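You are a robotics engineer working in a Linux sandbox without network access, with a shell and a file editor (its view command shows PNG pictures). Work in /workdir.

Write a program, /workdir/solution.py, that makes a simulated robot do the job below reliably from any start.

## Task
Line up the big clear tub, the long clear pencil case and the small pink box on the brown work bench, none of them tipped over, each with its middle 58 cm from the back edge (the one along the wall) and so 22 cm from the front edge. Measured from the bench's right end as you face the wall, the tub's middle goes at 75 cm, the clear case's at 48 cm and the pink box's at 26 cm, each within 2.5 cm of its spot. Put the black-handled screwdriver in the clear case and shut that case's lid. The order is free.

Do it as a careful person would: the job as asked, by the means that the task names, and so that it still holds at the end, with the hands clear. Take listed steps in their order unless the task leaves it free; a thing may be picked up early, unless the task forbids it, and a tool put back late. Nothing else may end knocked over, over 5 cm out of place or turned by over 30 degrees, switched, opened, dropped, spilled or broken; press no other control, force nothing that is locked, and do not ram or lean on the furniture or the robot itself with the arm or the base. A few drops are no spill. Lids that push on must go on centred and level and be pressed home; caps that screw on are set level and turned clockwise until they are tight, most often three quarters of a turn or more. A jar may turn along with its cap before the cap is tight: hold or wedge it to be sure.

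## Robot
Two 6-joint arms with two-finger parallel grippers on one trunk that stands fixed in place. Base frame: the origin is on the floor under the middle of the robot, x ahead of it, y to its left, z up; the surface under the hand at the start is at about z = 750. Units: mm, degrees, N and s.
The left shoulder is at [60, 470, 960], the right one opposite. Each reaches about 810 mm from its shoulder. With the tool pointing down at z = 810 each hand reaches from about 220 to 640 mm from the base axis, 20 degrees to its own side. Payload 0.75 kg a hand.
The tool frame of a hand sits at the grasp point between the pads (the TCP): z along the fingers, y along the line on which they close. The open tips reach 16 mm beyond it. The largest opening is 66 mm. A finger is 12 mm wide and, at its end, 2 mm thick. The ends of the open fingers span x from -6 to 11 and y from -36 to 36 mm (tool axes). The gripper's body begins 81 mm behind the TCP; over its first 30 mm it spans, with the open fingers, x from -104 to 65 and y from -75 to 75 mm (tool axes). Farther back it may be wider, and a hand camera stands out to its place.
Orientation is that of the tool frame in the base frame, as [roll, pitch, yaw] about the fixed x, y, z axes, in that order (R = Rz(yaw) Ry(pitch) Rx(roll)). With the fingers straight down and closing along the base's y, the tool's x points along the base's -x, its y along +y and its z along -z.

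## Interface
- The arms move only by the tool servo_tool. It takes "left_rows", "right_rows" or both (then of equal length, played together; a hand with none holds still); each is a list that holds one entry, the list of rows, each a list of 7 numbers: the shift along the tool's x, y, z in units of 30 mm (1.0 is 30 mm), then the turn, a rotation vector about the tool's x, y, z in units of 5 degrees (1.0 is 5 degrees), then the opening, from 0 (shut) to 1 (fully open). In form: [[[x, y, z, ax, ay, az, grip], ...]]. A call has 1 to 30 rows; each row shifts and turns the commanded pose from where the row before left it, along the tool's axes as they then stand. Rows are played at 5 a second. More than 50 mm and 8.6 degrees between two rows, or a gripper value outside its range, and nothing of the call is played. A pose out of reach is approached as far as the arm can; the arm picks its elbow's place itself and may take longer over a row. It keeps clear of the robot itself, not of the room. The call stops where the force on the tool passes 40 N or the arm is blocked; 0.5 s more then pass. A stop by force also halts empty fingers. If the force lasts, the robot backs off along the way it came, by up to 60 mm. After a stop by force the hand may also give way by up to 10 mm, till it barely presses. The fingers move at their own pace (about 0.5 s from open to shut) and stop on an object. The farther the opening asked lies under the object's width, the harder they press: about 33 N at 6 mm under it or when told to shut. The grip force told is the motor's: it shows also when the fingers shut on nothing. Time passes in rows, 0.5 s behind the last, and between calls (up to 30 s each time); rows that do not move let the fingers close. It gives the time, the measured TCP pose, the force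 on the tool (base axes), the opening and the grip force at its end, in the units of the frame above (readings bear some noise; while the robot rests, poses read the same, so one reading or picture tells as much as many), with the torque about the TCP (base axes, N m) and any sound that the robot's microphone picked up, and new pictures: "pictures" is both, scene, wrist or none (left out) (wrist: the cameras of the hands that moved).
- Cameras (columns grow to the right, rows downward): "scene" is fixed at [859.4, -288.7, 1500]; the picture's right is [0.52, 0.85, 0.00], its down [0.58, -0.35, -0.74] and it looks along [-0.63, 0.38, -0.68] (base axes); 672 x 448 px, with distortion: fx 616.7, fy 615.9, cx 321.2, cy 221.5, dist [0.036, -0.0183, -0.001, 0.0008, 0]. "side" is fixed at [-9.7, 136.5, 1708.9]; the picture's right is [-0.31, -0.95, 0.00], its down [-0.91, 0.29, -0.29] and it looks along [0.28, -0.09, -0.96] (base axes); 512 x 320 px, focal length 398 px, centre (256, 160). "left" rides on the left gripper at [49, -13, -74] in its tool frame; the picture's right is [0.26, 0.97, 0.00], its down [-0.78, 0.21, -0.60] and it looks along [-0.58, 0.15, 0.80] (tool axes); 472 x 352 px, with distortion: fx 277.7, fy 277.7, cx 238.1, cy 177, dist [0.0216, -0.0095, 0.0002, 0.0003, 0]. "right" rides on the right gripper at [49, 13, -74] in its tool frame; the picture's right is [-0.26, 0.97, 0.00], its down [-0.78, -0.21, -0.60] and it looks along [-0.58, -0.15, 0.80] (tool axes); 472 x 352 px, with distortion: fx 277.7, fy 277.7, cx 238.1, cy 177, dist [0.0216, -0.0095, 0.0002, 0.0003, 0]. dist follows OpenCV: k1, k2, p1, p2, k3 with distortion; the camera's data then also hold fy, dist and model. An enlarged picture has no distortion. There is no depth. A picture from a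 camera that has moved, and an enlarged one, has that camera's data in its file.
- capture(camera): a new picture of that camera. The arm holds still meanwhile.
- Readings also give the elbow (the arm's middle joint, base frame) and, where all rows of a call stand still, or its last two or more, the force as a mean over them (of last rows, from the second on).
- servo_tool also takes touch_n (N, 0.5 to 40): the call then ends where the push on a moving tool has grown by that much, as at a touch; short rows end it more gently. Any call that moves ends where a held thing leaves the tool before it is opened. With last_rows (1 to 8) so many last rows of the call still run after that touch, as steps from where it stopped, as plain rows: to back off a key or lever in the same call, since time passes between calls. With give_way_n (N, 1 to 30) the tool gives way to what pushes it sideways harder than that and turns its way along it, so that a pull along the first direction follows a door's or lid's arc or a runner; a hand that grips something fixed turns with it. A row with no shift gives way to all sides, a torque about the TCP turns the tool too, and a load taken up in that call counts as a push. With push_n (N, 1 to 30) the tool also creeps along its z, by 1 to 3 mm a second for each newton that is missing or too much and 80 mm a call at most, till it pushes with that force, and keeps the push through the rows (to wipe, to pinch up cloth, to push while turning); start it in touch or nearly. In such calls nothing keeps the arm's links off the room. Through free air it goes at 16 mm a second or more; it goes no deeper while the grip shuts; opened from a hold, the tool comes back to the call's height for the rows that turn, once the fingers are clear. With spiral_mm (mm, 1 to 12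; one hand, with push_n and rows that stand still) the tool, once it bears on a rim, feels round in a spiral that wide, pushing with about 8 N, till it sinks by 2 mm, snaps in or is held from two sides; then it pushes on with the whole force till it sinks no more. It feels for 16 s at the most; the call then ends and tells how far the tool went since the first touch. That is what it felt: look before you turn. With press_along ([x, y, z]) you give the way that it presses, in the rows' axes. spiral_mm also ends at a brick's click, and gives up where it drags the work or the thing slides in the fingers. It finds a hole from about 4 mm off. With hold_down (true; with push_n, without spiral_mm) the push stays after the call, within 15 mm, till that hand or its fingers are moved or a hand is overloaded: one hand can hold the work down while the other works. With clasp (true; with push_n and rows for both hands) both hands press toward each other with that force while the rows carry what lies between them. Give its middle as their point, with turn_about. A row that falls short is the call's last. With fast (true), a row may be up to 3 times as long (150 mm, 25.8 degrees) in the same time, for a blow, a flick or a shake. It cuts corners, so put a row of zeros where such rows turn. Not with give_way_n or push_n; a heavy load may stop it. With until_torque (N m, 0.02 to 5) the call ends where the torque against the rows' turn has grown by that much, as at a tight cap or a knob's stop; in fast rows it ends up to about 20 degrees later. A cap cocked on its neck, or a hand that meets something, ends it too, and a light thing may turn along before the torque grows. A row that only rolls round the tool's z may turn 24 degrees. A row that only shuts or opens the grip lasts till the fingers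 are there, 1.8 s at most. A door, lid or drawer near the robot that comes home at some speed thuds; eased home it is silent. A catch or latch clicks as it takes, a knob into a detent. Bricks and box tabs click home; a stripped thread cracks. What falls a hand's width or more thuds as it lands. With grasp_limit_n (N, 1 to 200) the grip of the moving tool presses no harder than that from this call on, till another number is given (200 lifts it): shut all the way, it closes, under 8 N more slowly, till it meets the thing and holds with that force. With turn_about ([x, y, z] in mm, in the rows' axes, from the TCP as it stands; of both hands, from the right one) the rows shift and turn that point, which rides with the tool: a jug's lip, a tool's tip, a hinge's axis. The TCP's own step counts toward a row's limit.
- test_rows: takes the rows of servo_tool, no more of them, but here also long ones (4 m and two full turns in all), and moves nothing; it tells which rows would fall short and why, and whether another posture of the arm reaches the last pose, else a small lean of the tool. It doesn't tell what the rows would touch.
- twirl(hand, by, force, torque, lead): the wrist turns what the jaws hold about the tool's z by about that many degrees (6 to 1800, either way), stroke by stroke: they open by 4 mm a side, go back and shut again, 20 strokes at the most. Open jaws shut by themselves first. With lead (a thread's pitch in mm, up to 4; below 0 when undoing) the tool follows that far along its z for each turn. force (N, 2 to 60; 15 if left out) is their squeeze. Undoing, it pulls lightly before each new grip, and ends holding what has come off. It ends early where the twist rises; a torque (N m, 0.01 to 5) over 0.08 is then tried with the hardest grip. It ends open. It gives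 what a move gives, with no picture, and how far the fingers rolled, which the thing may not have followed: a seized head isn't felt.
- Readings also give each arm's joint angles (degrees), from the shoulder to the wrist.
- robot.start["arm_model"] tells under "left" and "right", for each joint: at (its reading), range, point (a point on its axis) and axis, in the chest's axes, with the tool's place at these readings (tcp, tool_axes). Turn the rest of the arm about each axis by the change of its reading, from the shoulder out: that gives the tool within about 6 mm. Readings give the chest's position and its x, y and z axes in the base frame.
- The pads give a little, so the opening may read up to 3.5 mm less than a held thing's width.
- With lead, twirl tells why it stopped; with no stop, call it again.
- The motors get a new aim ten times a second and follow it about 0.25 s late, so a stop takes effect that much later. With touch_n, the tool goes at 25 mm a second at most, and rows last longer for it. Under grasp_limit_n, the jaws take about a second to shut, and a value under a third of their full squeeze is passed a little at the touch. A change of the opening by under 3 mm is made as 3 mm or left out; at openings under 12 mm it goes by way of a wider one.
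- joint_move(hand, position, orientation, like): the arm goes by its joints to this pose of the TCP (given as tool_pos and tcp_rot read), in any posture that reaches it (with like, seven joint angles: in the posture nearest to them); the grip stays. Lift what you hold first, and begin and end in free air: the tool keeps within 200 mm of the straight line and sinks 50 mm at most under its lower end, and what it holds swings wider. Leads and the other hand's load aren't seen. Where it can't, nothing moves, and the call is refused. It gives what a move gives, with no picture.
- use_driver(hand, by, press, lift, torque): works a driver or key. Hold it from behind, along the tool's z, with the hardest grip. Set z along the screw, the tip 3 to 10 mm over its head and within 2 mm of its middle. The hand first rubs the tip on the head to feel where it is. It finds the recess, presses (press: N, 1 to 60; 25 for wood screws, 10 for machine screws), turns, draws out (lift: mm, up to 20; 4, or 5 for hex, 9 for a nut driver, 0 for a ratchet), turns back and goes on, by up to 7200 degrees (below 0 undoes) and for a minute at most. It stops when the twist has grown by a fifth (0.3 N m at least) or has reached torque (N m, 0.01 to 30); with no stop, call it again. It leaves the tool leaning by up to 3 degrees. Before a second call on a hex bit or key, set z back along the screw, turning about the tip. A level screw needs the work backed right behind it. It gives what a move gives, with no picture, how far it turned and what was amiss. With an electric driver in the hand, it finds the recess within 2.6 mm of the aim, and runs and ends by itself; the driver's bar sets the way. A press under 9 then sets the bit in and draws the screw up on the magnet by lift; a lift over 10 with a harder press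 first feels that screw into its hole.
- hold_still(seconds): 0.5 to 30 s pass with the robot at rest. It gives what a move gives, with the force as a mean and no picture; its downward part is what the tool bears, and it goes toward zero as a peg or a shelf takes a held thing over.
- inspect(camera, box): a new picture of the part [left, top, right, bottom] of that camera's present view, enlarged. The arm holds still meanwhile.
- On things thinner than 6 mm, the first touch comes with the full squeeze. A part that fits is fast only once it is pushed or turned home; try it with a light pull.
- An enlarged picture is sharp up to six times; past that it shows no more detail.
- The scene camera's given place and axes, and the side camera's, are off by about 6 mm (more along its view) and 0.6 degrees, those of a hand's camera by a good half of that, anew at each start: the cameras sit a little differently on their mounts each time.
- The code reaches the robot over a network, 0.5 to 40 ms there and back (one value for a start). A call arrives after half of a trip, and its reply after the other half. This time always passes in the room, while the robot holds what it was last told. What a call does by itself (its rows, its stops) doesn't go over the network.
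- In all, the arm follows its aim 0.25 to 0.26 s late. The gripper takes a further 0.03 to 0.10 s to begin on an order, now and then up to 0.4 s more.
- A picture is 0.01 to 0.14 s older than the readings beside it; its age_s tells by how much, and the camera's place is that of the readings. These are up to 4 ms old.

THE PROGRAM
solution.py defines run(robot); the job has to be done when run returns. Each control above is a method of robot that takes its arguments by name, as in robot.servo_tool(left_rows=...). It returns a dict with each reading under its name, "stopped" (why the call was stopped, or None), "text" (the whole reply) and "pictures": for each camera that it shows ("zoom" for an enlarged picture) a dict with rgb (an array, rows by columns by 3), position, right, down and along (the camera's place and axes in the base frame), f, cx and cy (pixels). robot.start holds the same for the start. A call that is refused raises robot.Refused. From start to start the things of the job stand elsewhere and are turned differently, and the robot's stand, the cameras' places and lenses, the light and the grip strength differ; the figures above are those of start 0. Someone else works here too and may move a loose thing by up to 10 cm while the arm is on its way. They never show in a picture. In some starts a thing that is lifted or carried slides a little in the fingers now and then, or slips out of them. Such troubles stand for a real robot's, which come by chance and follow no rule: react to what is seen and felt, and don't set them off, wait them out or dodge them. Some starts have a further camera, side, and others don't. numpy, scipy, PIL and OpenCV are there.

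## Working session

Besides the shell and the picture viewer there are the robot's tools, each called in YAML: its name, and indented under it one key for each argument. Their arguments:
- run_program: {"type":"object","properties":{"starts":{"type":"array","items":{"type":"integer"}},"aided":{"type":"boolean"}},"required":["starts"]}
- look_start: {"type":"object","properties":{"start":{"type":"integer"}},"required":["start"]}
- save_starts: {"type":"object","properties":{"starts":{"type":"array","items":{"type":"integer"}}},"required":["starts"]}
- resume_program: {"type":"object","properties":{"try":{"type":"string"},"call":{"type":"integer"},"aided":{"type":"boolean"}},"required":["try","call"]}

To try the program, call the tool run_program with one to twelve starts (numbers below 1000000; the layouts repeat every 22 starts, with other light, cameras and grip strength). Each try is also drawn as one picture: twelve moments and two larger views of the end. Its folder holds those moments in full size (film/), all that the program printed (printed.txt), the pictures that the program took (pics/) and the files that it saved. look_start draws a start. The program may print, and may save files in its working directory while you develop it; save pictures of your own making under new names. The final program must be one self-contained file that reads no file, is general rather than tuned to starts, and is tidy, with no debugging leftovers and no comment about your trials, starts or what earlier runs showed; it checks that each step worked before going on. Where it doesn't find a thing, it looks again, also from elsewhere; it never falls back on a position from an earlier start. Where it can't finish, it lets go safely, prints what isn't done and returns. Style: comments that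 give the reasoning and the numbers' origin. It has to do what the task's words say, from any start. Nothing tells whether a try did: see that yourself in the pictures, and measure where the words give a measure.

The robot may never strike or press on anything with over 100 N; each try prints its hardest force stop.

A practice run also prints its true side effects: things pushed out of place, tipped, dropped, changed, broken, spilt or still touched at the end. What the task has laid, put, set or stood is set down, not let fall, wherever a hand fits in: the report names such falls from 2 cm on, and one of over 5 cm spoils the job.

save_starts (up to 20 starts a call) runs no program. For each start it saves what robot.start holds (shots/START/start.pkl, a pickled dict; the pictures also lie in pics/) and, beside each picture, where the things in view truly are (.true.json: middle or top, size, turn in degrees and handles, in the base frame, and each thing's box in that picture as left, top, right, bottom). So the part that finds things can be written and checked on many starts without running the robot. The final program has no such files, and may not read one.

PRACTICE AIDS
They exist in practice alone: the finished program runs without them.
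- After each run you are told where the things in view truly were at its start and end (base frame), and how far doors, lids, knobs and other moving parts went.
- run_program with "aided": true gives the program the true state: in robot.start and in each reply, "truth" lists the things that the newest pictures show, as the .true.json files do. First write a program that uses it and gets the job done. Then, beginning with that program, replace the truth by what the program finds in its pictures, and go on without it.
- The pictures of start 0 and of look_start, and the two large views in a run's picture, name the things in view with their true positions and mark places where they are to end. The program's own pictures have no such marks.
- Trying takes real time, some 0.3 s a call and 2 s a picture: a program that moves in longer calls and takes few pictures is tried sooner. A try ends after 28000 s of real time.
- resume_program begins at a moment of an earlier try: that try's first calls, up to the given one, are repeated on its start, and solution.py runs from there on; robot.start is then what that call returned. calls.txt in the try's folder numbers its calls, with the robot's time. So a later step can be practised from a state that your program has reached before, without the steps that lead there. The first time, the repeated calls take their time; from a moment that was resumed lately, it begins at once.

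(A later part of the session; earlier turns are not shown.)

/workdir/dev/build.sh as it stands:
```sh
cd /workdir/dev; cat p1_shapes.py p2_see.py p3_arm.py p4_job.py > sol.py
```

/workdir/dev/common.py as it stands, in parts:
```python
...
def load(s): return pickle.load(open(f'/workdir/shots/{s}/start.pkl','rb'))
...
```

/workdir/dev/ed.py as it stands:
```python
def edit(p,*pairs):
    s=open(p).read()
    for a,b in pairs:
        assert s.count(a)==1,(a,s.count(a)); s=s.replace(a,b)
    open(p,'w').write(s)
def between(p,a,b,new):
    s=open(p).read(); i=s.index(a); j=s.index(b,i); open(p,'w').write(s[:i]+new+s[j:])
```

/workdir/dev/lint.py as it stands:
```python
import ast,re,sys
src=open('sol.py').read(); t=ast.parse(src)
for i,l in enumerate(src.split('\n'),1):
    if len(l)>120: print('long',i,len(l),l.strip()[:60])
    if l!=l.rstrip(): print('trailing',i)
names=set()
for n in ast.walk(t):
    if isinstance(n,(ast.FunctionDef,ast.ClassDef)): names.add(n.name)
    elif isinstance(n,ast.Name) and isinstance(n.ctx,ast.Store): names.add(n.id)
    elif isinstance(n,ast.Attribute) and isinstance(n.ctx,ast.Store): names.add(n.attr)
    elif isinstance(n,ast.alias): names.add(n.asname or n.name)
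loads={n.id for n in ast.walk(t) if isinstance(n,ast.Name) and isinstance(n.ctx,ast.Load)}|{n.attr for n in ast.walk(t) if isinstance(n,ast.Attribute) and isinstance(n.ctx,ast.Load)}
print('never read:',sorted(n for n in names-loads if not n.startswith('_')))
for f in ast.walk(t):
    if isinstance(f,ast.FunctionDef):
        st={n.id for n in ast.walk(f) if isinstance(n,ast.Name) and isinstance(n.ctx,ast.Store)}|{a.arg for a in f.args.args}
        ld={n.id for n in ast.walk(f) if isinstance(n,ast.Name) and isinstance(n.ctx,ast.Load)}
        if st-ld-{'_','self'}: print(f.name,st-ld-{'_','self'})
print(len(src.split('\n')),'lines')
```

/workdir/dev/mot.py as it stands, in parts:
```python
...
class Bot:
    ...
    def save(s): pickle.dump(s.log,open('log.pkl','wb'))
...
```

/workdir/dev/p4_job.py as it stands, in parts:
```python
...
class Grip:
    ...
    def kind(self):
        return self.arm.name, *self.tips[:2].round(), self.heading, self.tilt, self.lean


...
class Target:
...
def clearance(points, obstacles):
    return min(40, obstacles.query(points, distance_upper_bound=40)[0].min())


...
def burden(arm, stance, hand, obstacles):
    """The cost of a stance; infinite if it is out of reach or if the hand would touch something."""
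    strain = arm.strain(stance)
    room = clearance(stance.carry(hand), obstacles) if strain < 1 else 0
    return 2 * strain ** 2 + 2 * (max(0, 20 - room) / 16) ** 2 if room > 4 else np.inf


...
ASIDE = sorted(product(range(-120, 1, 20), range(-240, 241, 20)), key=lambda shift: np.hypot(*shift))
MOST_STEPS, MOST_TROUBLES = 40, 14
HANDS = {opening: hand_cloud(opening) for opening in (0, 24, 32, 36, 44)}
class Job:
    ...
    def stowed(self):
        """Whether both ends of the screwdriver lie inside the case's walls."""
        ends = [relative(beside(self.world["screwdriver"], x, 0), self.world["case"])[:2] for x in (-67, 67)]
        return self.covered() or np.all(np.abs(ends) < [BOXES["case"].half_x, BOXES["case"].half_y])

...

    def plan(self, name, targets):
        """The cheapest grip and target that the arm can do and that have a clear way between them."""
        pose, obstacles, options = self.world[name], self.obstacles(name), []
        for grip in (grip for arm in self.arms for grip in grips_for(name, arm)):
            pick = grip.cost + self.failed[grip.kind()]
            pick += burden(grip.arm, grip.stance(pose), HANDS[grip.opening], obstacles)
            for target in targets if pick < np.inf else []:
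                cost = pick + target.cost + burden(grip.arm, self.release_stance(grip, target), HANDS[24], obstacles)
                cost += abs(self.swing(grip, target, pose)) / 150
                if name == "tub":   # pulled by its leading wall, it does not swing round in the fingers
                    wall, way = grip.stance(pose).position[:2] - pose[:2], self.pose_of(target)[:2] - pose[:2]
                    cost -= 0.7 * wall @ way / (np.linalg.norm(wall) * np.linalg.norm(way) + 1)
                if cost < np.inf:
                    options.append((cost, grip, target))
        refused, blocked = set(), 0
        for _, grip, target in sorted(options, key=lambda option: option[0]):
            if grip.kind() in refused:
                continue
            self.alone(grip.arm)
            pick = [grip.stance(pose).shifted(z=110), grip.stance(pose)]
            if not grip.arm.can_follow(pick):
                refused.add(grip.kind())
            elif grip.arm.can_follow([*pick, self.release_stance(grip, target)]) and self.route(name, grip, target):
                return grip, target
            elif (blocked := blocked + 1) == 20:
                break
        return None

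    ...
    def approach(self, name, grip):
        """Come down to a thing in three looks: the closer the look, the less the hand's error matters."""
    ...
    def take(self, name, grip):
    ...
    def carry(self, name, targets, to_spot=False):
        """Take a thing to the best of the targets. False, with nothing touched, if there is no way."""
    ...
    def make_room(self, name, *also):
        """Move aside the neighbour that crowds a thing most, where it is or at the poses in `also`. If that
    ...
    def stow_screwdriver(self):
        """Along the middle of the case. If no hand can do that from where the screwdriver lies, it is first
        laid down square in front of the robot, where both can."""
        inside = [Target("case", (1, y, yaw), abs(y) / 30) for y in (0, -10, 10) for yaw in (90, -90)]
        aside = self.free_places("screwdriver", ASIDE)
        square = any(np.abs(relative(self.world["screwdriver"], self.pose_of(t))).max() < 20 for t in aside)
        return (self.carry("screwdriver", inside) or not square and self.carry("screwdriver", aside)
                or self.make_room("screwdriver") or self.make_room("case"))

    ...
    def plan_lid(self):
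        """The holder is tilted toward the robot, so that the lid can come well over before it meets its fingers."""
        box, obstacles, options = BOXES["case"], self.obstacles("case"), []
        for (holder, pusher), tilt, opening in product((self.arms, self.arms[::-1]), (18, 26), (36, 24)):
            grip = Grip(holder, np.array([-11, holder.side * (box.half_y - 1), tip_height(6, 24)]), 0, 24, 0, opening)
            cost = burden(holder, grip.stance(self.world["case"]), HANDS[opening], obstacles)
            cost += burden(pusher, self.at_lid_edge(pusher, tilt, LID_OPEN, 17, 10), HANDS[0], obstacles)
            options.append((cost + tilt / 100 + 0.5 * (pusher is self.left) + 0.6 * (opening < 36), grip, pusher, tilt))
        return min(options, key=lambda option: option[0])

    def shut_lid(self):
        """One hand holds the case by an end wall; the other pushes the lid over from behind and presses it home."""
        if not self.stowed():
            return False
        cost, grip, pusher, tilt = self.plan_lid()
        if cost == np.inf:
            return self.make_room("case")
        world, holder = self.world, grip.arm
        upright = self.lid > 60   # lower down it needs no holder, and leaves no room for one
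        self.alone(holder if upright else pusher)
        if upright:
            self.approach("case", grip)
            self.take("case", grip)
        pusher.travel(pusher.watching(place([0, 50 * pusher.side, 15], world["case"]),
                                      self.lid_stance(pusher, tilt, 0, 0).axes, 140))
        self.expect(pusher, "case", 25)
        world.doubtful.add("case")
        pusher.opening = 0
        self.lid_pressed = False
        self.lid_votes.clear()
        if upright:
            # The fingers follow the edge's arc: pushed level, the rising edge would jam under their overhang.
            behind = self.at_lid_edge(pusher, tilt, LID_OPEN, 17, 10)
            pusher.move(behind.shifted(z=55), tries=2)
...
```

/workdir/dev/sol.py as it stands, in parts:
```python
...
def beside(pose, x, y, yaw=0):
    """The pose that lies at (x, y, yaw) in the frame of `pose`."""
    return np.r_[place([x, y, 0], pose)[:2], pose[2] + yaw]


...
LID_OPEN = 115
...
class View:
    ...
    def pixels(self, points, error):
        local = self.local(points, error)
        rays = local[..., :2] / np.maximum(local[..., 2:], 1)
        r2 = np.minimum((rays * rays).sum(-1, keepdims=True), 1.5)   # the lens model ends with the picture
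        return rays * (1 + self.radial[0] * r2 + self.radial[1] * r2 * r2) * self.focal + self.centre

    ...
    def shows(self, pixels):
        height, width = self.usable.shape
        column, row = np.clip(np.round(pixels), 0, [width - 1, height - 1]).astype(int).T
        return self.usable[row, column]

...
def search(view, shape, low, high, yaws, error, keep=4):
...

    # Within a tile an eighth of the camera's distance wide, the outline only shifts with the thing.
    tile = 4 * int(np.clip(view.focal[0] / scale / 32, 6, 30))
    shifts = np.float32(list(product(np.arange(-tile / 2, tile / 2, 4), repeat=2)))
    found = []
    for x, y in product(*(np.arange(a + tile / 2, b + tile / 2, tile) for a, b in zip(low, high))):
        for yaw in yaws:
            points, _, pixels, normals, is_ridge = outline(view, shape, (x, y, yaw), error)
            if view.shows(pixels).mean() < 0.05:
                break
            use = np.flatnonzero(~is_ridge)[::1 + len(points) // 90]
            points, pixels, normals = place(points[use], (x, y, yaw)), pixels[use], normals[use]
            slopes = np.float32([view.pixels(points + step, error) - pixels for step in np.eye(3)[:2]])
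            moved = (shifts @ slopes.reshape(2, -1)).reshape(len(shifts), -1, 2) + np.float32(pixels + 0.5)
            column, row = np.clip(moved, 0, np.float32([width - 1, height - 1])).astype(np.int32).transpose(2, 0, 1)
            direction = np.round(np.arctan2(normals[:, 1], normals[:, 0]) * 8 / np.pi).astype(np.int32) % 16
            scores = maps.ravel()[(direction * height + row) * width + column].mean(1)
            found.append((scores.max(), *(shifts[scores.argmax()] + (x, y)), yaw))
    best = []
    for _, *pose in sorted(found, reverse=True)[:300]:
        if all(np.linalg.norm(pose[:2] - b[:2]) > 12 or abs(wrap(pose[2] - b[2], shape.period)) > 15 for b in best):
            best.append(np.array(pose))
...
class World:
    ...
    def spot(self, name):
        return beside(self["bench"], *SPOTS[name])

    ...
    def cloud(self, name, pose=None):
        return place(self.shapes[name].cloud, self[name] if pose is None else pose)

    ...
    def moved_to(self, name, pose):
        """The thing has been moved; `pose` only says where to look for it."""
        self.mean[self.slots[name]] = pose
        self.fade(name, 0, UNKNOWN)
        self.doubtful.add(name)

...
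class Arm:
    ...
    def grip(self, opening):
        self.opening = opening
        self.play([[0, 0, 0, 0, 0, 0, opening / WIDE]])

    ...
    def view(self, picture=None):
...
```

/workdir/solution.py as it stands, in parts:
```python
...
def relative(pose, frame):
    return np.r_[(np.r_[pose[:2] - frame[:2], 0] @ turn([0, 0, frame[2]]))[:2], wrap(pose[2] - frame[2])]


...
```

View /tmp/m1.png

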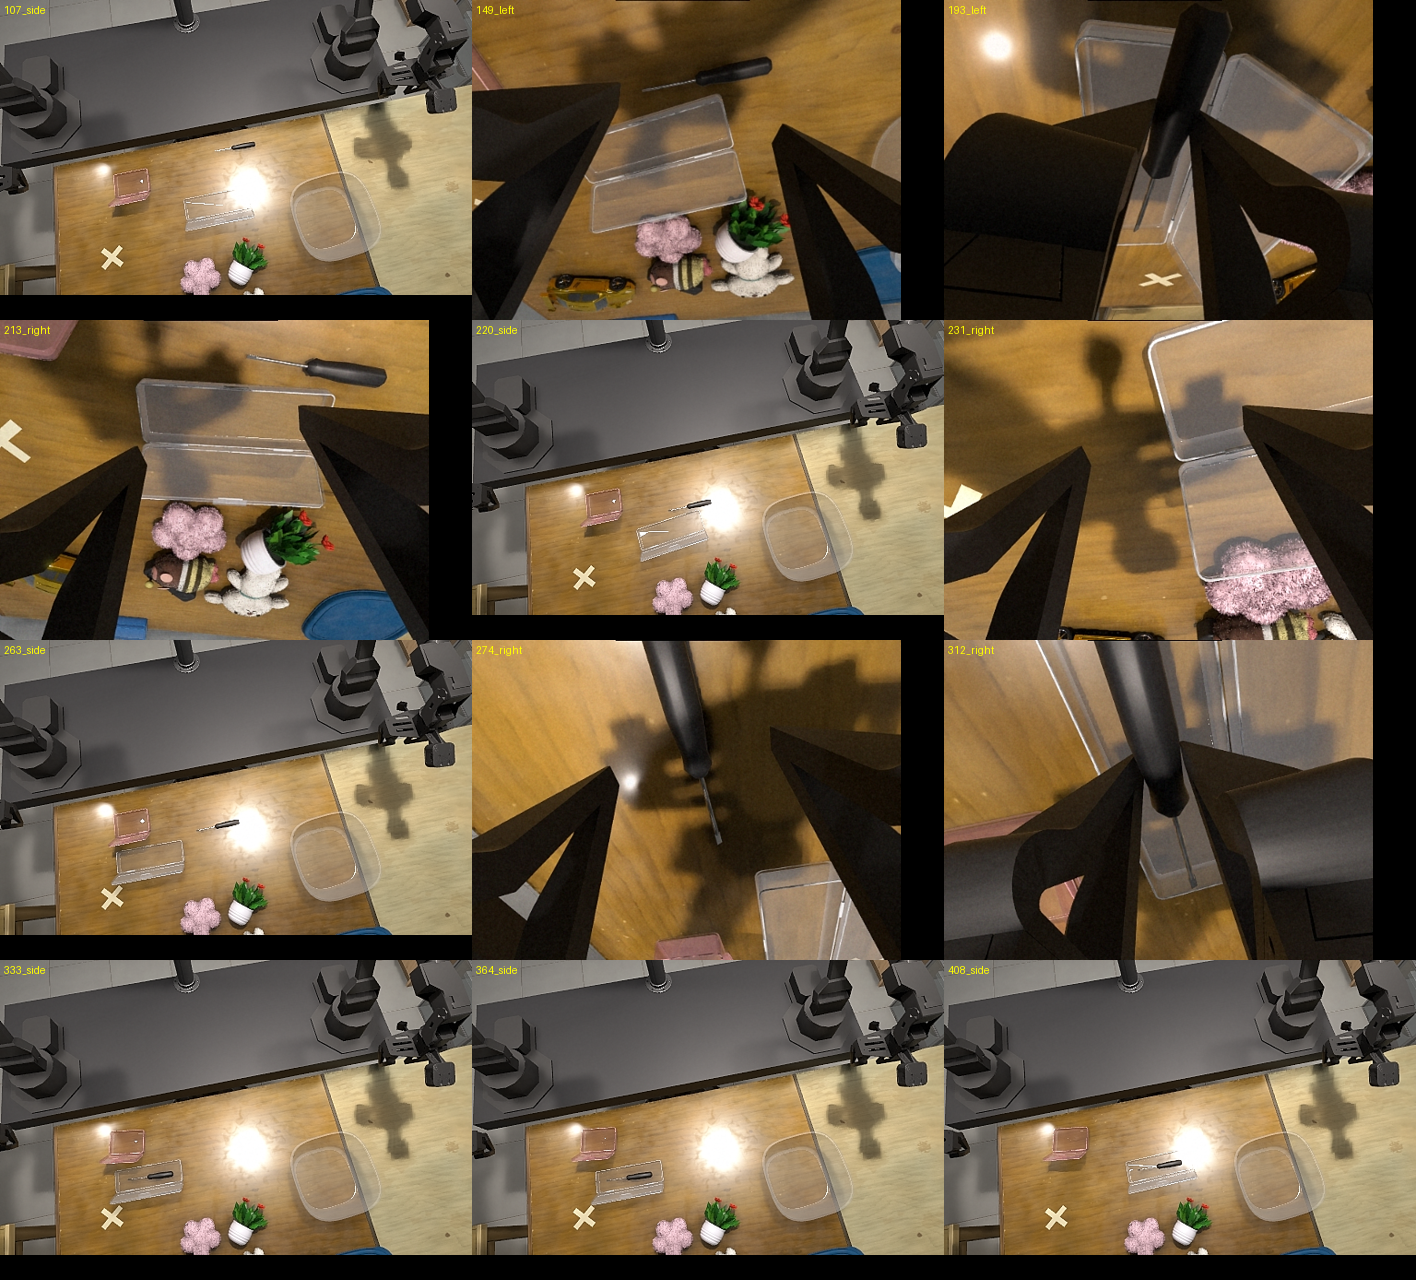

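```bash
cd /workdir/dev; python - <<'E'
from ed import *
edit('p2_see.py',
("""            if view.shows(pixels).mean() < 0.05:
                break
            use = np.flatnonzero(~is_ridge)[::1 + len(points) // 90]
""",
"""            use = np.flatnonzero(~is_ridge)[::1 + len(points) // 90]
            if view.shows(pixels[use]).sum() <= 0.05 * len(use):
                break
"""))
edit('p4_job.py',
('''    def plan(self, name, targets):
''','''    def pick_cost(self, name, grip, obstacles):
        stance, hand = grip.stance(self.world[name]), HANDS[grip.opening]
        cost = grip.cost + self.failed[grip.kind()] + burden(grip.arm, stance, hand, obstacles)
        if name == "case" and self.stowed():   # the inner finger may come down on the screwdriver
            cost += max(0, 6 - clearance(stance.carry(hand), cKDTree(self.world.cloud("screwdriver")))) / 2
        return cost

    def plan(self, name, targets):
'''),
('''            pick = grip.cost + self.failed[grip.kind()]
            pick += burden(grip.arm, grip.stance(pose), HANDS[grip.opening], obstacles)
''','''            pick = self.pick_cost(name, grip, obstacles)
'''),
('''            cost = burden(holder, grip.stance(self.world["case"]), HANDS[opening], obstacles)
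''','''            cost = self.pick_cost("case", grip, obstacles)
'''),
('''            self.approach("case", grip)
            self.take("case", grip)
''','''            self.approach("case", grip)
            self.failed[grip.kind()] += 1   # taken back below; if it fails, the hands change roles
            self.take("case", grip)
            self.failed[grip.kind()] -= 1
'''))
E
sh build.sh; python lint.py; cat > t12.py <<'E'
import sys, pickle, glob, numpy as np
import sol as S
class R:
    class Refused(Exception): pass
    start=pickle.load(open(sorted(glob.glob('/workdir/shots/*/start.pkl'))[0],'rb'))
for bx,by in [(580,110),(580,160),(630,110),(630,160),(680,110),(680,160)]:
  for yaw in (-90,90):
    out=[]
    for dy in (-20,-10,-5,0,5,10,20):
        j=S.Job(R); w=j.world
        w.moved_to('bench',[bx-400,by-660,0]); w.moved_to('case',w.spot('case'))
        w.moved_to('tub',[bx-50,by+130,0]); w.moved_to('pink box',[bx-290,by-430,0])
        w.moved_to('screwdriver',S.beside(w['case'],1,dy,yaw))
        c,g,p,t=j.plan_lid()
        room=S.clearance(g.stance(w['case']).carry(S.HANDS[g.opening]),S.cKDTree(w.cloud('screwdriver')))
        out.append(f"{g.arm.name[0]}{g.opening} c{c:.1f} r{room:4.1f}")
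    print(bx,by,yaw,' | '.join(out))
E
python t12.py
```

```text
never read: []
1469 lines
580 110 -90 l36 c0.2 r27.7 | l36 c0.2 r18.0 | l36 c0.2 r13.0 | l36 c0.2 r 8.2 | l24 c0.8 r 9.1 | r36 c1.1 r21.4 | r36 c1.1 r30.9
580 110 90 l36 c0.2 r30.9 | l36 c0.2 r21.4 | l36 c0.2 r16.9 | l36 c0.2 r12.8 | l36 c0.2 r 9.5 | l36 c0.2 r 8.2 | l36 c0.2 r 8.3
580 160 -90 l36 c0.2 r27.7 | l36 c0.2 r18.0 | l36 c0.2 r13.0 | l36 c0.2 r 8.2 | r36 c0.7 r16.9 | r36 c0.7 r21.4 | r36 c0.7 r30.9
580 160 90 l36 c0.2 r30.9 | l36 c0.2 r21.4 | l36 c0.2 r16.9 | l36 c0.2 r12.8 | l36 c0.2 r 9.5 | l36 c0.2 r 8.2 | l36 c0.2 r 8.3
630 110 -90 l36 c0.2 r27.7 | l36 c0.2 r18.0 | l36 c0.2 r13.0 | l36 c0.2 r 8.2 | l24 c0.8 r 9.1 | l24 c1.5 r 4.5 | l36 c2.1 r 2.1
630 110 90 l36 c0.2 r30.9 | l36 c0.2 r21.4 | l36 c0.2 r16.9 | l36 c0.2 r12.8 | l36 c0.2 r 9.5 | l36 c0.2 r 8.2 | l36 c0.2 r 8.3
630 160 -90 l36 c0.2 r27.7 | l36 c0.2 r18.0 | l36 c0.2 r13.0 | l36 c0.2 r 8.2 | l24 c0.8 r 9.1 | r36 c0.8 r21.4 | r36 c0.8 r30.9
630 160 90 l36 c0.2 r30.9 | l36 c0.2 r21.4 | l36 c0.2 r16.9 | l36 c0.2 r12.8 | l36 c0.2 r 9.5 | l36 c0.2 r 8.2 | l36 c0.2 r 8.3
680 110 -90 l36 c0.3 r27.7 | l36 c0.3 r18.0 | l36 c0.3 r13.0 | l36 c0.3 r 8.2 | l24 c0.9 r 9.1 | l24 c1.7 r 4.5 | l36 c2.3 r 2.1
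680 110 90 l36 c0.3 r30.9 | l36 c0.3 r21.4 | l36 c0.3 r16.9 | l36 c0.3 r12.8 | l36 c0.3 r 9.5 | l36 c0.3 r 8.2 | l36 c0.3 r 8.3
680 160 -90 l36 c0.7 r27.7 | l36 c0.7 r18.0 | l36 c0.7 r13.0 | l36 c0.7 r 8.2 | l24 c1.3 r 9.1 | l24 c2.0 r 4.5 | l36 c2.6 r 2.1
680 160 90 l36 c0.7 r30.9 | l36 c0.7 r21.4 | l36 c0.7 r16.9 | l36 c0.7 r12.8 | l36 c0.7 r 9.5 | l36 c0.7 r 8.2 | l36 c0.7 r 8.3
```

```bash
cd /workdir/dev; python - <<'E'
from ed import *
edit('p4_job.py',
('''MOST_STEPS, MOST_TROUBLES''','''# The screwdriver has 28 mm to spare at each end of the case; it leaves more at the left, for the holding finger.
INSIDE = [Target("case", (1, y, yaw), abs(y + 5) / 15) for y in (-5, -12, 5) for yaw in (90, -90)]
MOST_STEPS, MOST_TROUBLES'''),
('''        inside = [Target("case", (1, y, yaw), abs(y) / 30) for y in (0, -10, 10) for yaw in (90, -90)]
''',''),
('''self.carry("screwdriver", inside)''','''self.carry("screwdriver", INSIDE)'''),
('''            return self.make_room("case")
        world, holder''','''            return self.make_room("case")
        if self.failed[grip.kind()] and self.lid == LID_OPEN and self.carry("screwdriver", INSIDE):
            self.failed[grip.kind()] = 0   # the only good hold had failed; now the screwdriver is out of its way
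            return True
        world, holder'''),
('''# taken back below; if it fails, the hands change roles''','''# taken back below, if it works'''))
E
sh build.sh; python lint.py; cat wrapper.py; cat hook.py | head -70
```

```text
never read: []
1473 lines
import sys; sys.path.insert(0,'/workdir/dev')
import hook
def run(robot): hook.main(robot,troubles=5,spy=('drag_case',))
# development wrapper: logs; the truth is only printed, never handed to the program
import sys,time,pickle,traceback,numpy as np
sys.path.insert(0,'/workdir/dev')
import sol
NM={'case':'clear pencil case','pink box':'pink box','tub':'storage tub','screwdriver':'screwdriver'}
SPY=[]
class Proxy:
    def __init__(s,r,hide=()):
        s.tr=open('trace.txt','w'); s.r=r; s.Refused=r.Refused; s.T={}; s.fresh=set(); s.n=0; s.t=0; s.start=dict(r.start); s.upd(r.start)
        s.start['pictures']={k:v for k,v in r.start['pictures'].items() if k not in hide}
    def upd(s,r):
        if r.get('truth'): s.fresh={t['name'] for t in r['truth']}
        for t in r.get('truth',[]): s.T[t['name']+('_top' if 'top' in t else '')]=t
        s.t=r.get('t',s.t)
        x=r.get('text','')
        for l in x.split('\n'):
            if 'heard' in l or ('short' in l and 'left_tool_pos' in r): print(f'      [{s.n}]',l[:150])
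        return r
    def __getattr__(s,k):
        def f(**kw):
            s.n+=1; r=s.upd(getattr(s.r,k)(**kw))
            if k=='servo_tool':
                h='left' if 'left_rows' in kw else 'right'; rows=np.array(kw[h+'_rows'][0]); fr=sys._getframe(1); st=[]
                while fr and len(st)<6:
                    if fr.f_code.co_filename.endswith('sol.py') and fr.f_code.co_name not in('play','move','run','next_step','<lambda>','<genexpr>'): st.append(fr.f_code.co_name)
                    fr=fr.f_back
                spy=''
                if SPY and set(st)&set(SPY) and not set(st)&{'take','approach','travel','rise'}:
                    s.upd(s.r.capture(camera='scene')); spy=f" case{I(s.pose('case')-s.pose('bench')-[220,480,0])} lid {s.T['clear pencil case lid']['now']:.0f} "
                print(s.n,h[0],f'{len(rows)}r',I(np.linalg.norm(rows[:,:3].sum(0))*30),'pos',*I(r[h+'_tool_pos']),'rot',*I(r[h+'_tcp_rot']),'F',*I(r[h+'_contact_force']),'gap',r[h+'_finger_gap'],'STOP' if r['stopped'] else spy,'<'.join(st[:3]),file=s.tr,flush=True)
            return r
        return f
    def pose(s,n):
        if n=='bench':
            if 'work bench_top' not in s.T: return None
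            b=s.T['work bench_top']['top']; return np.array([b[0]-400,b[1]-660,0])
        if NM[n] not in s.T: return None
        t=s.T[NM[n]]; return np.array([*t['centre'][:2],t['yaw']+(90 if n in sol.BOXES else 0)])
def I(a): return np.round(a).astype(int).tolist()
def install(P,LOG):
    W=sol.World; last={}
    bf=W.fits
    def fits(s,view,name,shape,starts):
        F=list(bf(s,view,name,shape,starts)); last['f']=max(F,key=lambda f:f.evidence,default=None); return F
    W.fits=fits
    ab=W.absorb
    def absorb(s,name,cam,fit): last['f']=fit; ab(s,name,cam,fit)
    W.absorb=absorb
    vi=sol.View.__init__
    def init(s,camera,picture,*a,**k): vi(s,camera,picture,*a,**k); s.picture=picture
    sol.View.__init__=init
    def note(s,view,name,ok,t0,pr):
        f=last.pop('f',None); t=P.pose(name); d=None if t is None else s[name]-t
        if d is not None: d[2]=sol.wrap(d[2],90 if name=='tub' else 360)
        print(f"    {P.n} {view.camera[:5]} {name[:6]} {'ok' if ok else 'NO'}",f and f'{f.score:.2f} e{f.evidence:.2f}','' if d is None else f'd{I(d)}','' if t is None or name=='bench' or NM[name] in P.fresh else 'stale',f'{time.time()-t0:.0f}s' if time.time()-t0>4 else '')
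        LOG.append(dict(n=P.n,shape=s.shapes.get(name),name=name,ok=ok,camera=view.camera,picture=view.picture,eye=view.eye,axes=view.axes,pivot=view.pivot,usable=np.packbits(view.usable),truth=t,fresh=name=='bench' or NM[name] in P.fresh,
                        lid=P.T.get('clear pencil case lid',{}).get('now'),state=f and f.state,score=f and f.score,prior=pr))
    si=W.sight
    def sight(s,view,name,*a,**k):
        t0=time.time(); pr=(s.prior(name,view.camera)[1:],name in s.found); ok=si(s,view,name,*a,**k); note(s,view,name,ok,t0,pr); return ok
    W.sight=sight
    sb=W.sight_bench
    def sight_bench(s,view):
        t0=time.time(); pr=(s.prior('bench',view.camera)[1:],'bench' in s.found); ok=sb(s,view)
        if ok or sys._getframe(1).f_code.co_name!='see': note(s,view,'bench',ok,t0,pr)
        return ok
    W.sight_bench=sight_bench
    def trace(cls,k,fmt):
        g=getattr(cls,k)
        def f(s,*a,**kw):
```

```bash
cd /workdir/dev; cat > offcentre.py <<'E'
# development only: the first laying-in is 20 mm toward the left end, handle first
import sys; sys.path.insert(0,'/workdir/dev')
import numpy as np, sol
def run(robot):
    good=list(sol.INSIDE); sol.INSIDE[:]=[sol.Target('case',(1,19,-90))]
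    pp=sol.Job.pick_and_place
    def pick_and_place(s,name,grip,target):
        print('carry',name,grip.arm.name,grip.opening,grip.lean,target.frame,np.round(target.offset))
        pp(s,name,grip,target)
        if target.frame=='case': sol.INSIDE[:]=good
    sol.Job.pick_and_place=pick_and_place
    pl=sol.Job.plan_lid
    def plan_lid(s):
        r=pl(s); print('lid: holder',r[1].arm.name,r[1].opening,'cost %.1f'%r[0],'driver at',np.round(sol.relative(s.world['screwdriver'],s.world['case']))); return r
    sol.Job.plan_lid=plan_lid
    sol.run(robot)
E
cp offcentre.py ../solution.py; python -c "
for s in (445741,553836,796678,304123,7249): print(s%22, 1100+s%22)"
```

```text
21 1121
8 1108
14 1114
17 1117
11 1111
```

run_program:
  starts: [1121,1108,1114,1117]
  aided: true

```text
start 1121: the program ran to its end; ended at 349 s after 274 calls; force stops 0; side effects: none; picture: runs/034_start1121/film.png
truly, at the start (base frame, mm): clear pencil case middle [325.0, -114.0, 760.0], turned -90.0 degrees; work bench top [630.0, 110.0, 750.0], turned -90.0 degrees; screwdriver middle [330.0, 210.0, 758.0], turned 4.0 degrees; clear pencil case top [325.0, -114.0, 752.0], turned -90.0 degrees; clear pencil case lid middle [377.0, -114.0, 799.0], turned to 115.0 degrees (shut 0.0, open 115.0); storage tub middle [570.0, 210.0, 802.0], turned -90.0 degrees; pink box middle [330.0, -371.0, 761.0], turned -90.0 degrees; pink box lid middle [388.0, -371.0, 805.0], turned to 115.0 degrees (shut 0.0, open 115.0); plush flower middle [642.0, -149.0, 768.0]; artificial plant middle [633.0, -16.0, 781.0], turned -129.0 degrees; drive stick middle [762.0, -204.0, 787.0], turned to -0.0 degrees (shut 0.0, open 25.0); striped plush pig middle [734.0, -151.0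, 776.0]
truly, at the end (base frame, mm): clear pencil case middle [446.0, -72.0, 760.0], turned -91.0 degrees; work bench top [630.0, 110.0, 750.0], turned -90.0 degrees; screwdriver middle [466.0, -67.0, 760.0], turned -90.0 degrees; clear pencil case top [446.0, -72.0, 752.0], turned -91.0 degrees; clear pencil case lid middle [444.0, -72.0, 776.0], turned to -0.0 degrees (shut 0.0, open 115.0); storage tub middle [438.0, 200.0, 802.0], turned -89.0 degrees; pink box middle [446.0, -288.0, 761.0], turned -90.0 degrees; pink box lid middle [505.0, -289.0, 805.0], turned to 115.0 degrees (shut 0.0, open 115.0)
truly, parts that move: clear pencil case lid turns from 0 (shut) to 115 (open) degrees: 115 at the start, -0 to 115 on the way, -0 at the end; pink box lid turns from 0 (shut) to 115 (open) degrees: 115 at the start, 115 to 115 on the way, 115 at the end; drive stick turns from 0 (shut) to 25 (open) degrees: -0 at the start, -0 to -0 on the way, -0 at the end; rear wheels turns from 0 (shut) to 360 (open) degrees: 0 at the start, 0 to 0 on the way, 0 at the end; front wheels turns from 0 (shut) to 360 (open) degrees: 0 at the start, 0 to 0 on the way, 0 at the end
carry case right 36 0 bench [224. 480.  -0.]
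carry screwdriver left 44 0 case [  1  19 -90]
lid: holder left 36 cost 0.9 driver at [  6.  27. -89.]
carry pink box right 36 0 bench [220. 260.  -0.]
carry tub left 44 11 bench [220. 750.  -0.]
Done.

start 1108: the program ran to its end; ended at 386 s after 306 calls; force stops 0; side effects: none; picture: runs/034_start1108/film.png
truly, at the start (base frame, mm): clear pencil case middle [419.0, -30.0, 760.0], turned -90.0 degrees; work bench top [680.0, 160.0, 750.0], turned -90.0 degrees; screwdriver middle [328.0, 168.0, 758.0], turned -30.0 degrees; clear pencil case top [420.0, -30.0, 752.0], turned -90.0 degrees; clear pencil case lid middle [472.0, -30.0, 799.0], turned to 115.0 degrees (shut 0.0, open 115.0); storage tub middle [639.0, 298.0, 802.0], turned -6.0 degrees; pink box middle [410.0, -249.0, 761.0], turned -90.0 degrees; pink box lid middle [469.0, -249.0, 805.0], turned to 115.0 degrees (shut 0.0, open 115.0); plush flower middle [692.0, -99.0, 768.0]; artificial plant middle [683.0, 34.0, 781.0], turned -129.0 degrees
truly, at the end (base frame, mm): clear pencil case middle [499.0, -18.0, 760.0], turned -90.0 degrees; work bench top [680.0, 160.0, 750.0], turned -90.0 degrees; screwdriver middle [502.0, -13.0, 760.0], turned -90.0 degrees; clear pencil case top [500.0, -18.0, 752.0], turned -90.0 degrees; clear pencil case lid middle [497.0, -18.0, 776.0], turned to -0.0 degrees (shut 0.0, open 115.0); storage tub middle [495.0, 244.0, 802.0], turned -2.0 degrees; pink box middle [498.0, -241.0, 761.0], turned -89.0 degrees; pink box lid middle [556.0, -241.0, 805.0], turned to 115.0 degrees (shut 0.0, open 115.0)
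truly, parts that move: clear pencil case lid turns from 0 (shut) to 115 (open) degrees: 115 at the start, -0 to 115 on the way, -0 at the end; pink box lid turns from 0 (shut) to 115 (open) degrees: 115 at the start, 115 to 115 on the way, 115 at the end; drive stick turns from 0 (shut) to 25 (open) degrees: -0 at the start, -0 to -0 on the way, -0 at the end; light button slides from 0 (shut) to 3 (open) mm: -0 at the start, -0 to -0 on the way, -0 at the end; front wheels turns from 0 (shut) to 360 (open) degrees: 0 at the start, 0 to 0 on the way, 0 at the end; rear wheels turns from 0 (shut) to 360 (open) degrees: 0 at the start, 0 to 0 on the way, 0 at the end
carry case right 36 0 bench [224. 480.  -0.]
Trouble: the screwdriver is not where it was
carry screwdriver left 44 0 case [  1  19 -90]
lid: holder left 24 cost 1.5 driver at [  2.   8. -90.]
carry pink box right 36 0 bench [220. 260.  -0.]
carry tub left 44 11 bench [220. 750.   0.]
Done.

start 1114: the program ran to its end; ended at 346 s after 273 calls; force stops 0; side effects: none; picture: runs/034_start1114/film.png
truly, at the start (base frame, mm): clear pencil case middle [320.0, -124.0, 760.0], turned -90.0 degrees; work bench top [630.0, 160.0, 750.0], turned -90.0 degrees; screwdriver middle [371.0, 213.0, 758.0], turned -34.0 degrees; clear pencil case top [321.0, -124.0, 752.0], turned -90.0 degrees; clear pencil case lid middle [373.0, -124.0, 799.0], turned to 115.0 degrees (shut 0.0, open 115.0); storage tub middle [580.0, 274.0, 802.0], turned -84.0 degrees; pink box middle [344.0, -329.0, 761.0], turned -90.0 degrees; pink box lid middle [403.0, -329.0, 805.0], turned to 115.0 degrees (shut 0.0, open 115.0); plush flower middle [642.0, -99.0, 768.0]; artificial plant middle [633.0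, 34.0, 781.0], turned -129.0 degrees; striped plush pig middle [734.0, -101.0, 776.0]
truly, at the end (base frame, mm): clear pencil case middle [444.0, -25.0, 760.0], turned -91.0 degrees; work bench top [630.0, 160.0, 750.0], turned -90.0 degrees; screwdriver middle [446.0, -7.0, 760.0], turned -96.0 degrees; clear pencil case top [444.0, -25.0, 752.0], turned -91.0 degrees; clear pencil case lid middle [442.0, -25.0, 776.0], turned to -0.0 degrees (shut 0.0, open 115.0); storage tub middle [447.0, 249.0, 802.0], turned -89.0 degrees; pink box middle [446.0, -242.0, 761.0], turned -89.0 degrees; pink box lid middle [505.0, -242.0, 805.0], turned to 115.0 degrees (shut 0.0, open 115.0)
truly, parts that move: clear pencil case lid turns from 0 (shut) to 115 (open) degrees: 115 at the start, -0 to 115 on the way, -0 at the end; pink box lid turns from 0 (shut) to 115 (open) degrees: 115 at the start, 114.6 to 115 on the way, 115 at the end; rear wheels turns from 0 (shut) to 360 (open) degrees: 0 at the start, 0 to 0 on the way, 0 at the end; drive stick turns from 0 (shut) to 25 (open) degrees: -0 at the start, -0 to -0 on the way, -0 at the end; front wheels turns from 0 (shut) to 360 (open) degrees: 0 at the start, 0 to 0 on the way, 0 at the end; light button slides from 0 (shut) to 3 (open) mm: -0 at the start, -0 to -0 on the way, -0 at the end
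carry case right 36 0 bench [224. 480.  -0.]
carry screwdriver left 44 0 case [  1  19 -90]
lid: holder left 36 cost 0.2 driver at [  3.  12. -95.]
carry pink box right 36 0 bench [220. 260.   0.]
carry tub left 44 11 bench [220. 750.   0.]
Done.

start 1117: the program ran to its end; ended at 478 s after 379 calls; force stops 0; side effects: none; picture: runs/034_start1117/film.png
truly, at the start (base frame, mm): clear pencil case middle [308.0, -54.0, 760.0], turned -90.0 degrees; work bench top [580.0, 160.0, 750.0], turned -90.0 degrees; screwdriver middle [344.0, 186.0, 758.0], turned 116.0 degrees; clear pencil case top [308.0, -54.0, 752.0], turned -90.0 degrees; clear pencil case lid middle [360.0, -54.0, 799.0], turned to 115.0 degrees (shut 0.0, open 115.0); storage tub middle [539.0, 320.0, 802.0], turned 2.0 degrees; pink box middle [292.0, -280.0, 761.0], turned -90.0 degrees; pink box lid middle [350.0, -280.0, 805.0], turned to 115.0 degrees (shut 0.0, open 115.0); artificial plant middle [583.0, 34.0, 781.0], turned -129.0 degrees; plush flower middle [592.0, -99.0, 768.0]; striped plush pig middle [684.0, -101.0, 776.0]; drive stick middle [712.0, -154.0, 787.0], turned to -0.0 degrees (shut 0.0, open 25.0)
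truly, at the end (base frame, mm): clear pencil case middle [404.0, -23.0, 760.0], turned -91.0 degrees; work bench top [580.0, 160.0, 750.0], turned -90.0 degrees; screwdriver middle [412.0, -4.0, 760.0], turned -91.0 degrees; clear pencil case top [404.0, -23.0, 752.0], turned -91.0 degrees; clear pencil case lid middle [402.0, -22.0, 776.0], turned to -0.0 degrees (shut 0.0, open 115.0); storage tub middle [401.0, 250.0, 802.0], turned 2.0 degrees; pink box middle [405.0, -242.0, 761.0], turned -90.0 degrees; pink box lid middle [463.0, -242.0, 805.0], turned to 115.0 degrees (shut 0.0, open 115.0)
truly, parts that move: clear pencil case lid turns from 0 (shut) to 115 (open) degrees: 115 at the start, -0 to 115 on the way, -0 at the end; pink box lid turns from 0 (shut) to 115 (open) degrees: 115 at the start, 114.6 to 115 on the way, 115 at the end; drive stick turns from 0 (shut) to 25 (open) degrees: -0 at the start, -0 to -0 on the way, -0 at the end; rear wheels turns from 0 (shut) to 360 (open) degrees: 0 at the start, 0 to 0 on the way, 0 at the end; front wheels turns from 0 (shut) to 360 (open) degrees: 0 at the start, 0 to 0 on the way, 0 at the end; light button slides from 0 (shut) to 3 (open) mm: -0 at the start, -0 to -0 on the way, -0 at the end
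carry screwdriver left 44 0 case [  1  19 -90]
Trouble: the left arm was stopped: stopped in row 3 (left hand): the held thing left the tool; the commanded pose is now the measured one
Trouble: the screwdriver is not where it was
Trouble: the screwdriver is not where it was
Trouble: the screwdriver is not where it was
Trouble: the screwdriver is not where it was
carry screwdriver left 32 0 case [  1  19 -90]
carry case right 36 0 bench [224. 480.   0.]
lid: holder left 36 cost 0.2 driver at [ 12.  21. -91.]
carry pink box right 36 0 bench [220. 260.  -0.]
Trouble: the right arm was stopped: stopped in row 3 (right hand): the held thing left the tool; the commanded pose is now the measured one
carry pink box right 36 0 bench [220. 260.   0.]
carry tub left 44 11 bench [220. 750.   0.]
Done.
```

```bash
cd /workdir; ls runs/034_start1117/pics | grep png | tr '\n' ' '; python - <<'E'
from PIL import Image, ImageDraw
import glob,os
d='/workdir/runs/034_start1117/pics/'
n=sorted(os.path.basename(f)[:-4] for f in glob.glob(d+'*.png'))
n=[k for k in n if 50<int(k[:3])<175 and ('left' in k or 'right' in k)][:20]
im=Image.new('RGB',(354*4,264*5))
for i,k in enumerate(n):
    p=Image.open(d+k+'.png').convert('RGB'); p.thumbnail((354,264)); ImageDraw.Draw(p).text((4,4),k,fill=(255,255,0)); im.paste(p,((i%4)*354,(i//4)*264))
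im.save('/tmp/m1.png')
E
```

```text
000_left.png 000_right.png 000_scene.png 000_side.png 003_left.png 006_left.png 009_right.png 011_right.png 015_right.png 018_right.png 022_right.png 025_scene.png 026_side.png 030_left.png 033_left.png 038_right.png 041_right.png 043_right.png 046_right.png 050_left.png 052_left.png 058_left.png 062_left.png 065_left.png 099_left.png 105_left.png 108_left.png 112_left.png 117_left.png 122_left.png 124_left.png 130_left.png 133_left.png 139_left.png 141_left.png 145_left.png 151_left.png 155_left.png 158_left.png 190_left.png 211_right.png 213_right.png 215_scene.png 216_side.png 221_right.png 224_right.png 226_right.png 252_right.png 254_right.png 257_scene.png 258_side.png 261_left.png 264_left.png 267_left.png 276_right.png 313_right.png 316_scene.png 317_side.png 322_right.png 325_right.png 328_right.png 343_right.png 345_scene.png 346_side.png 351_right.png 354_right.png 356_right.png 379_right.png 381_scene.png 382_side.png 386_left.png 389_left.png 391_left.png 414_left.png 416_scene.png 417_side.png 
```

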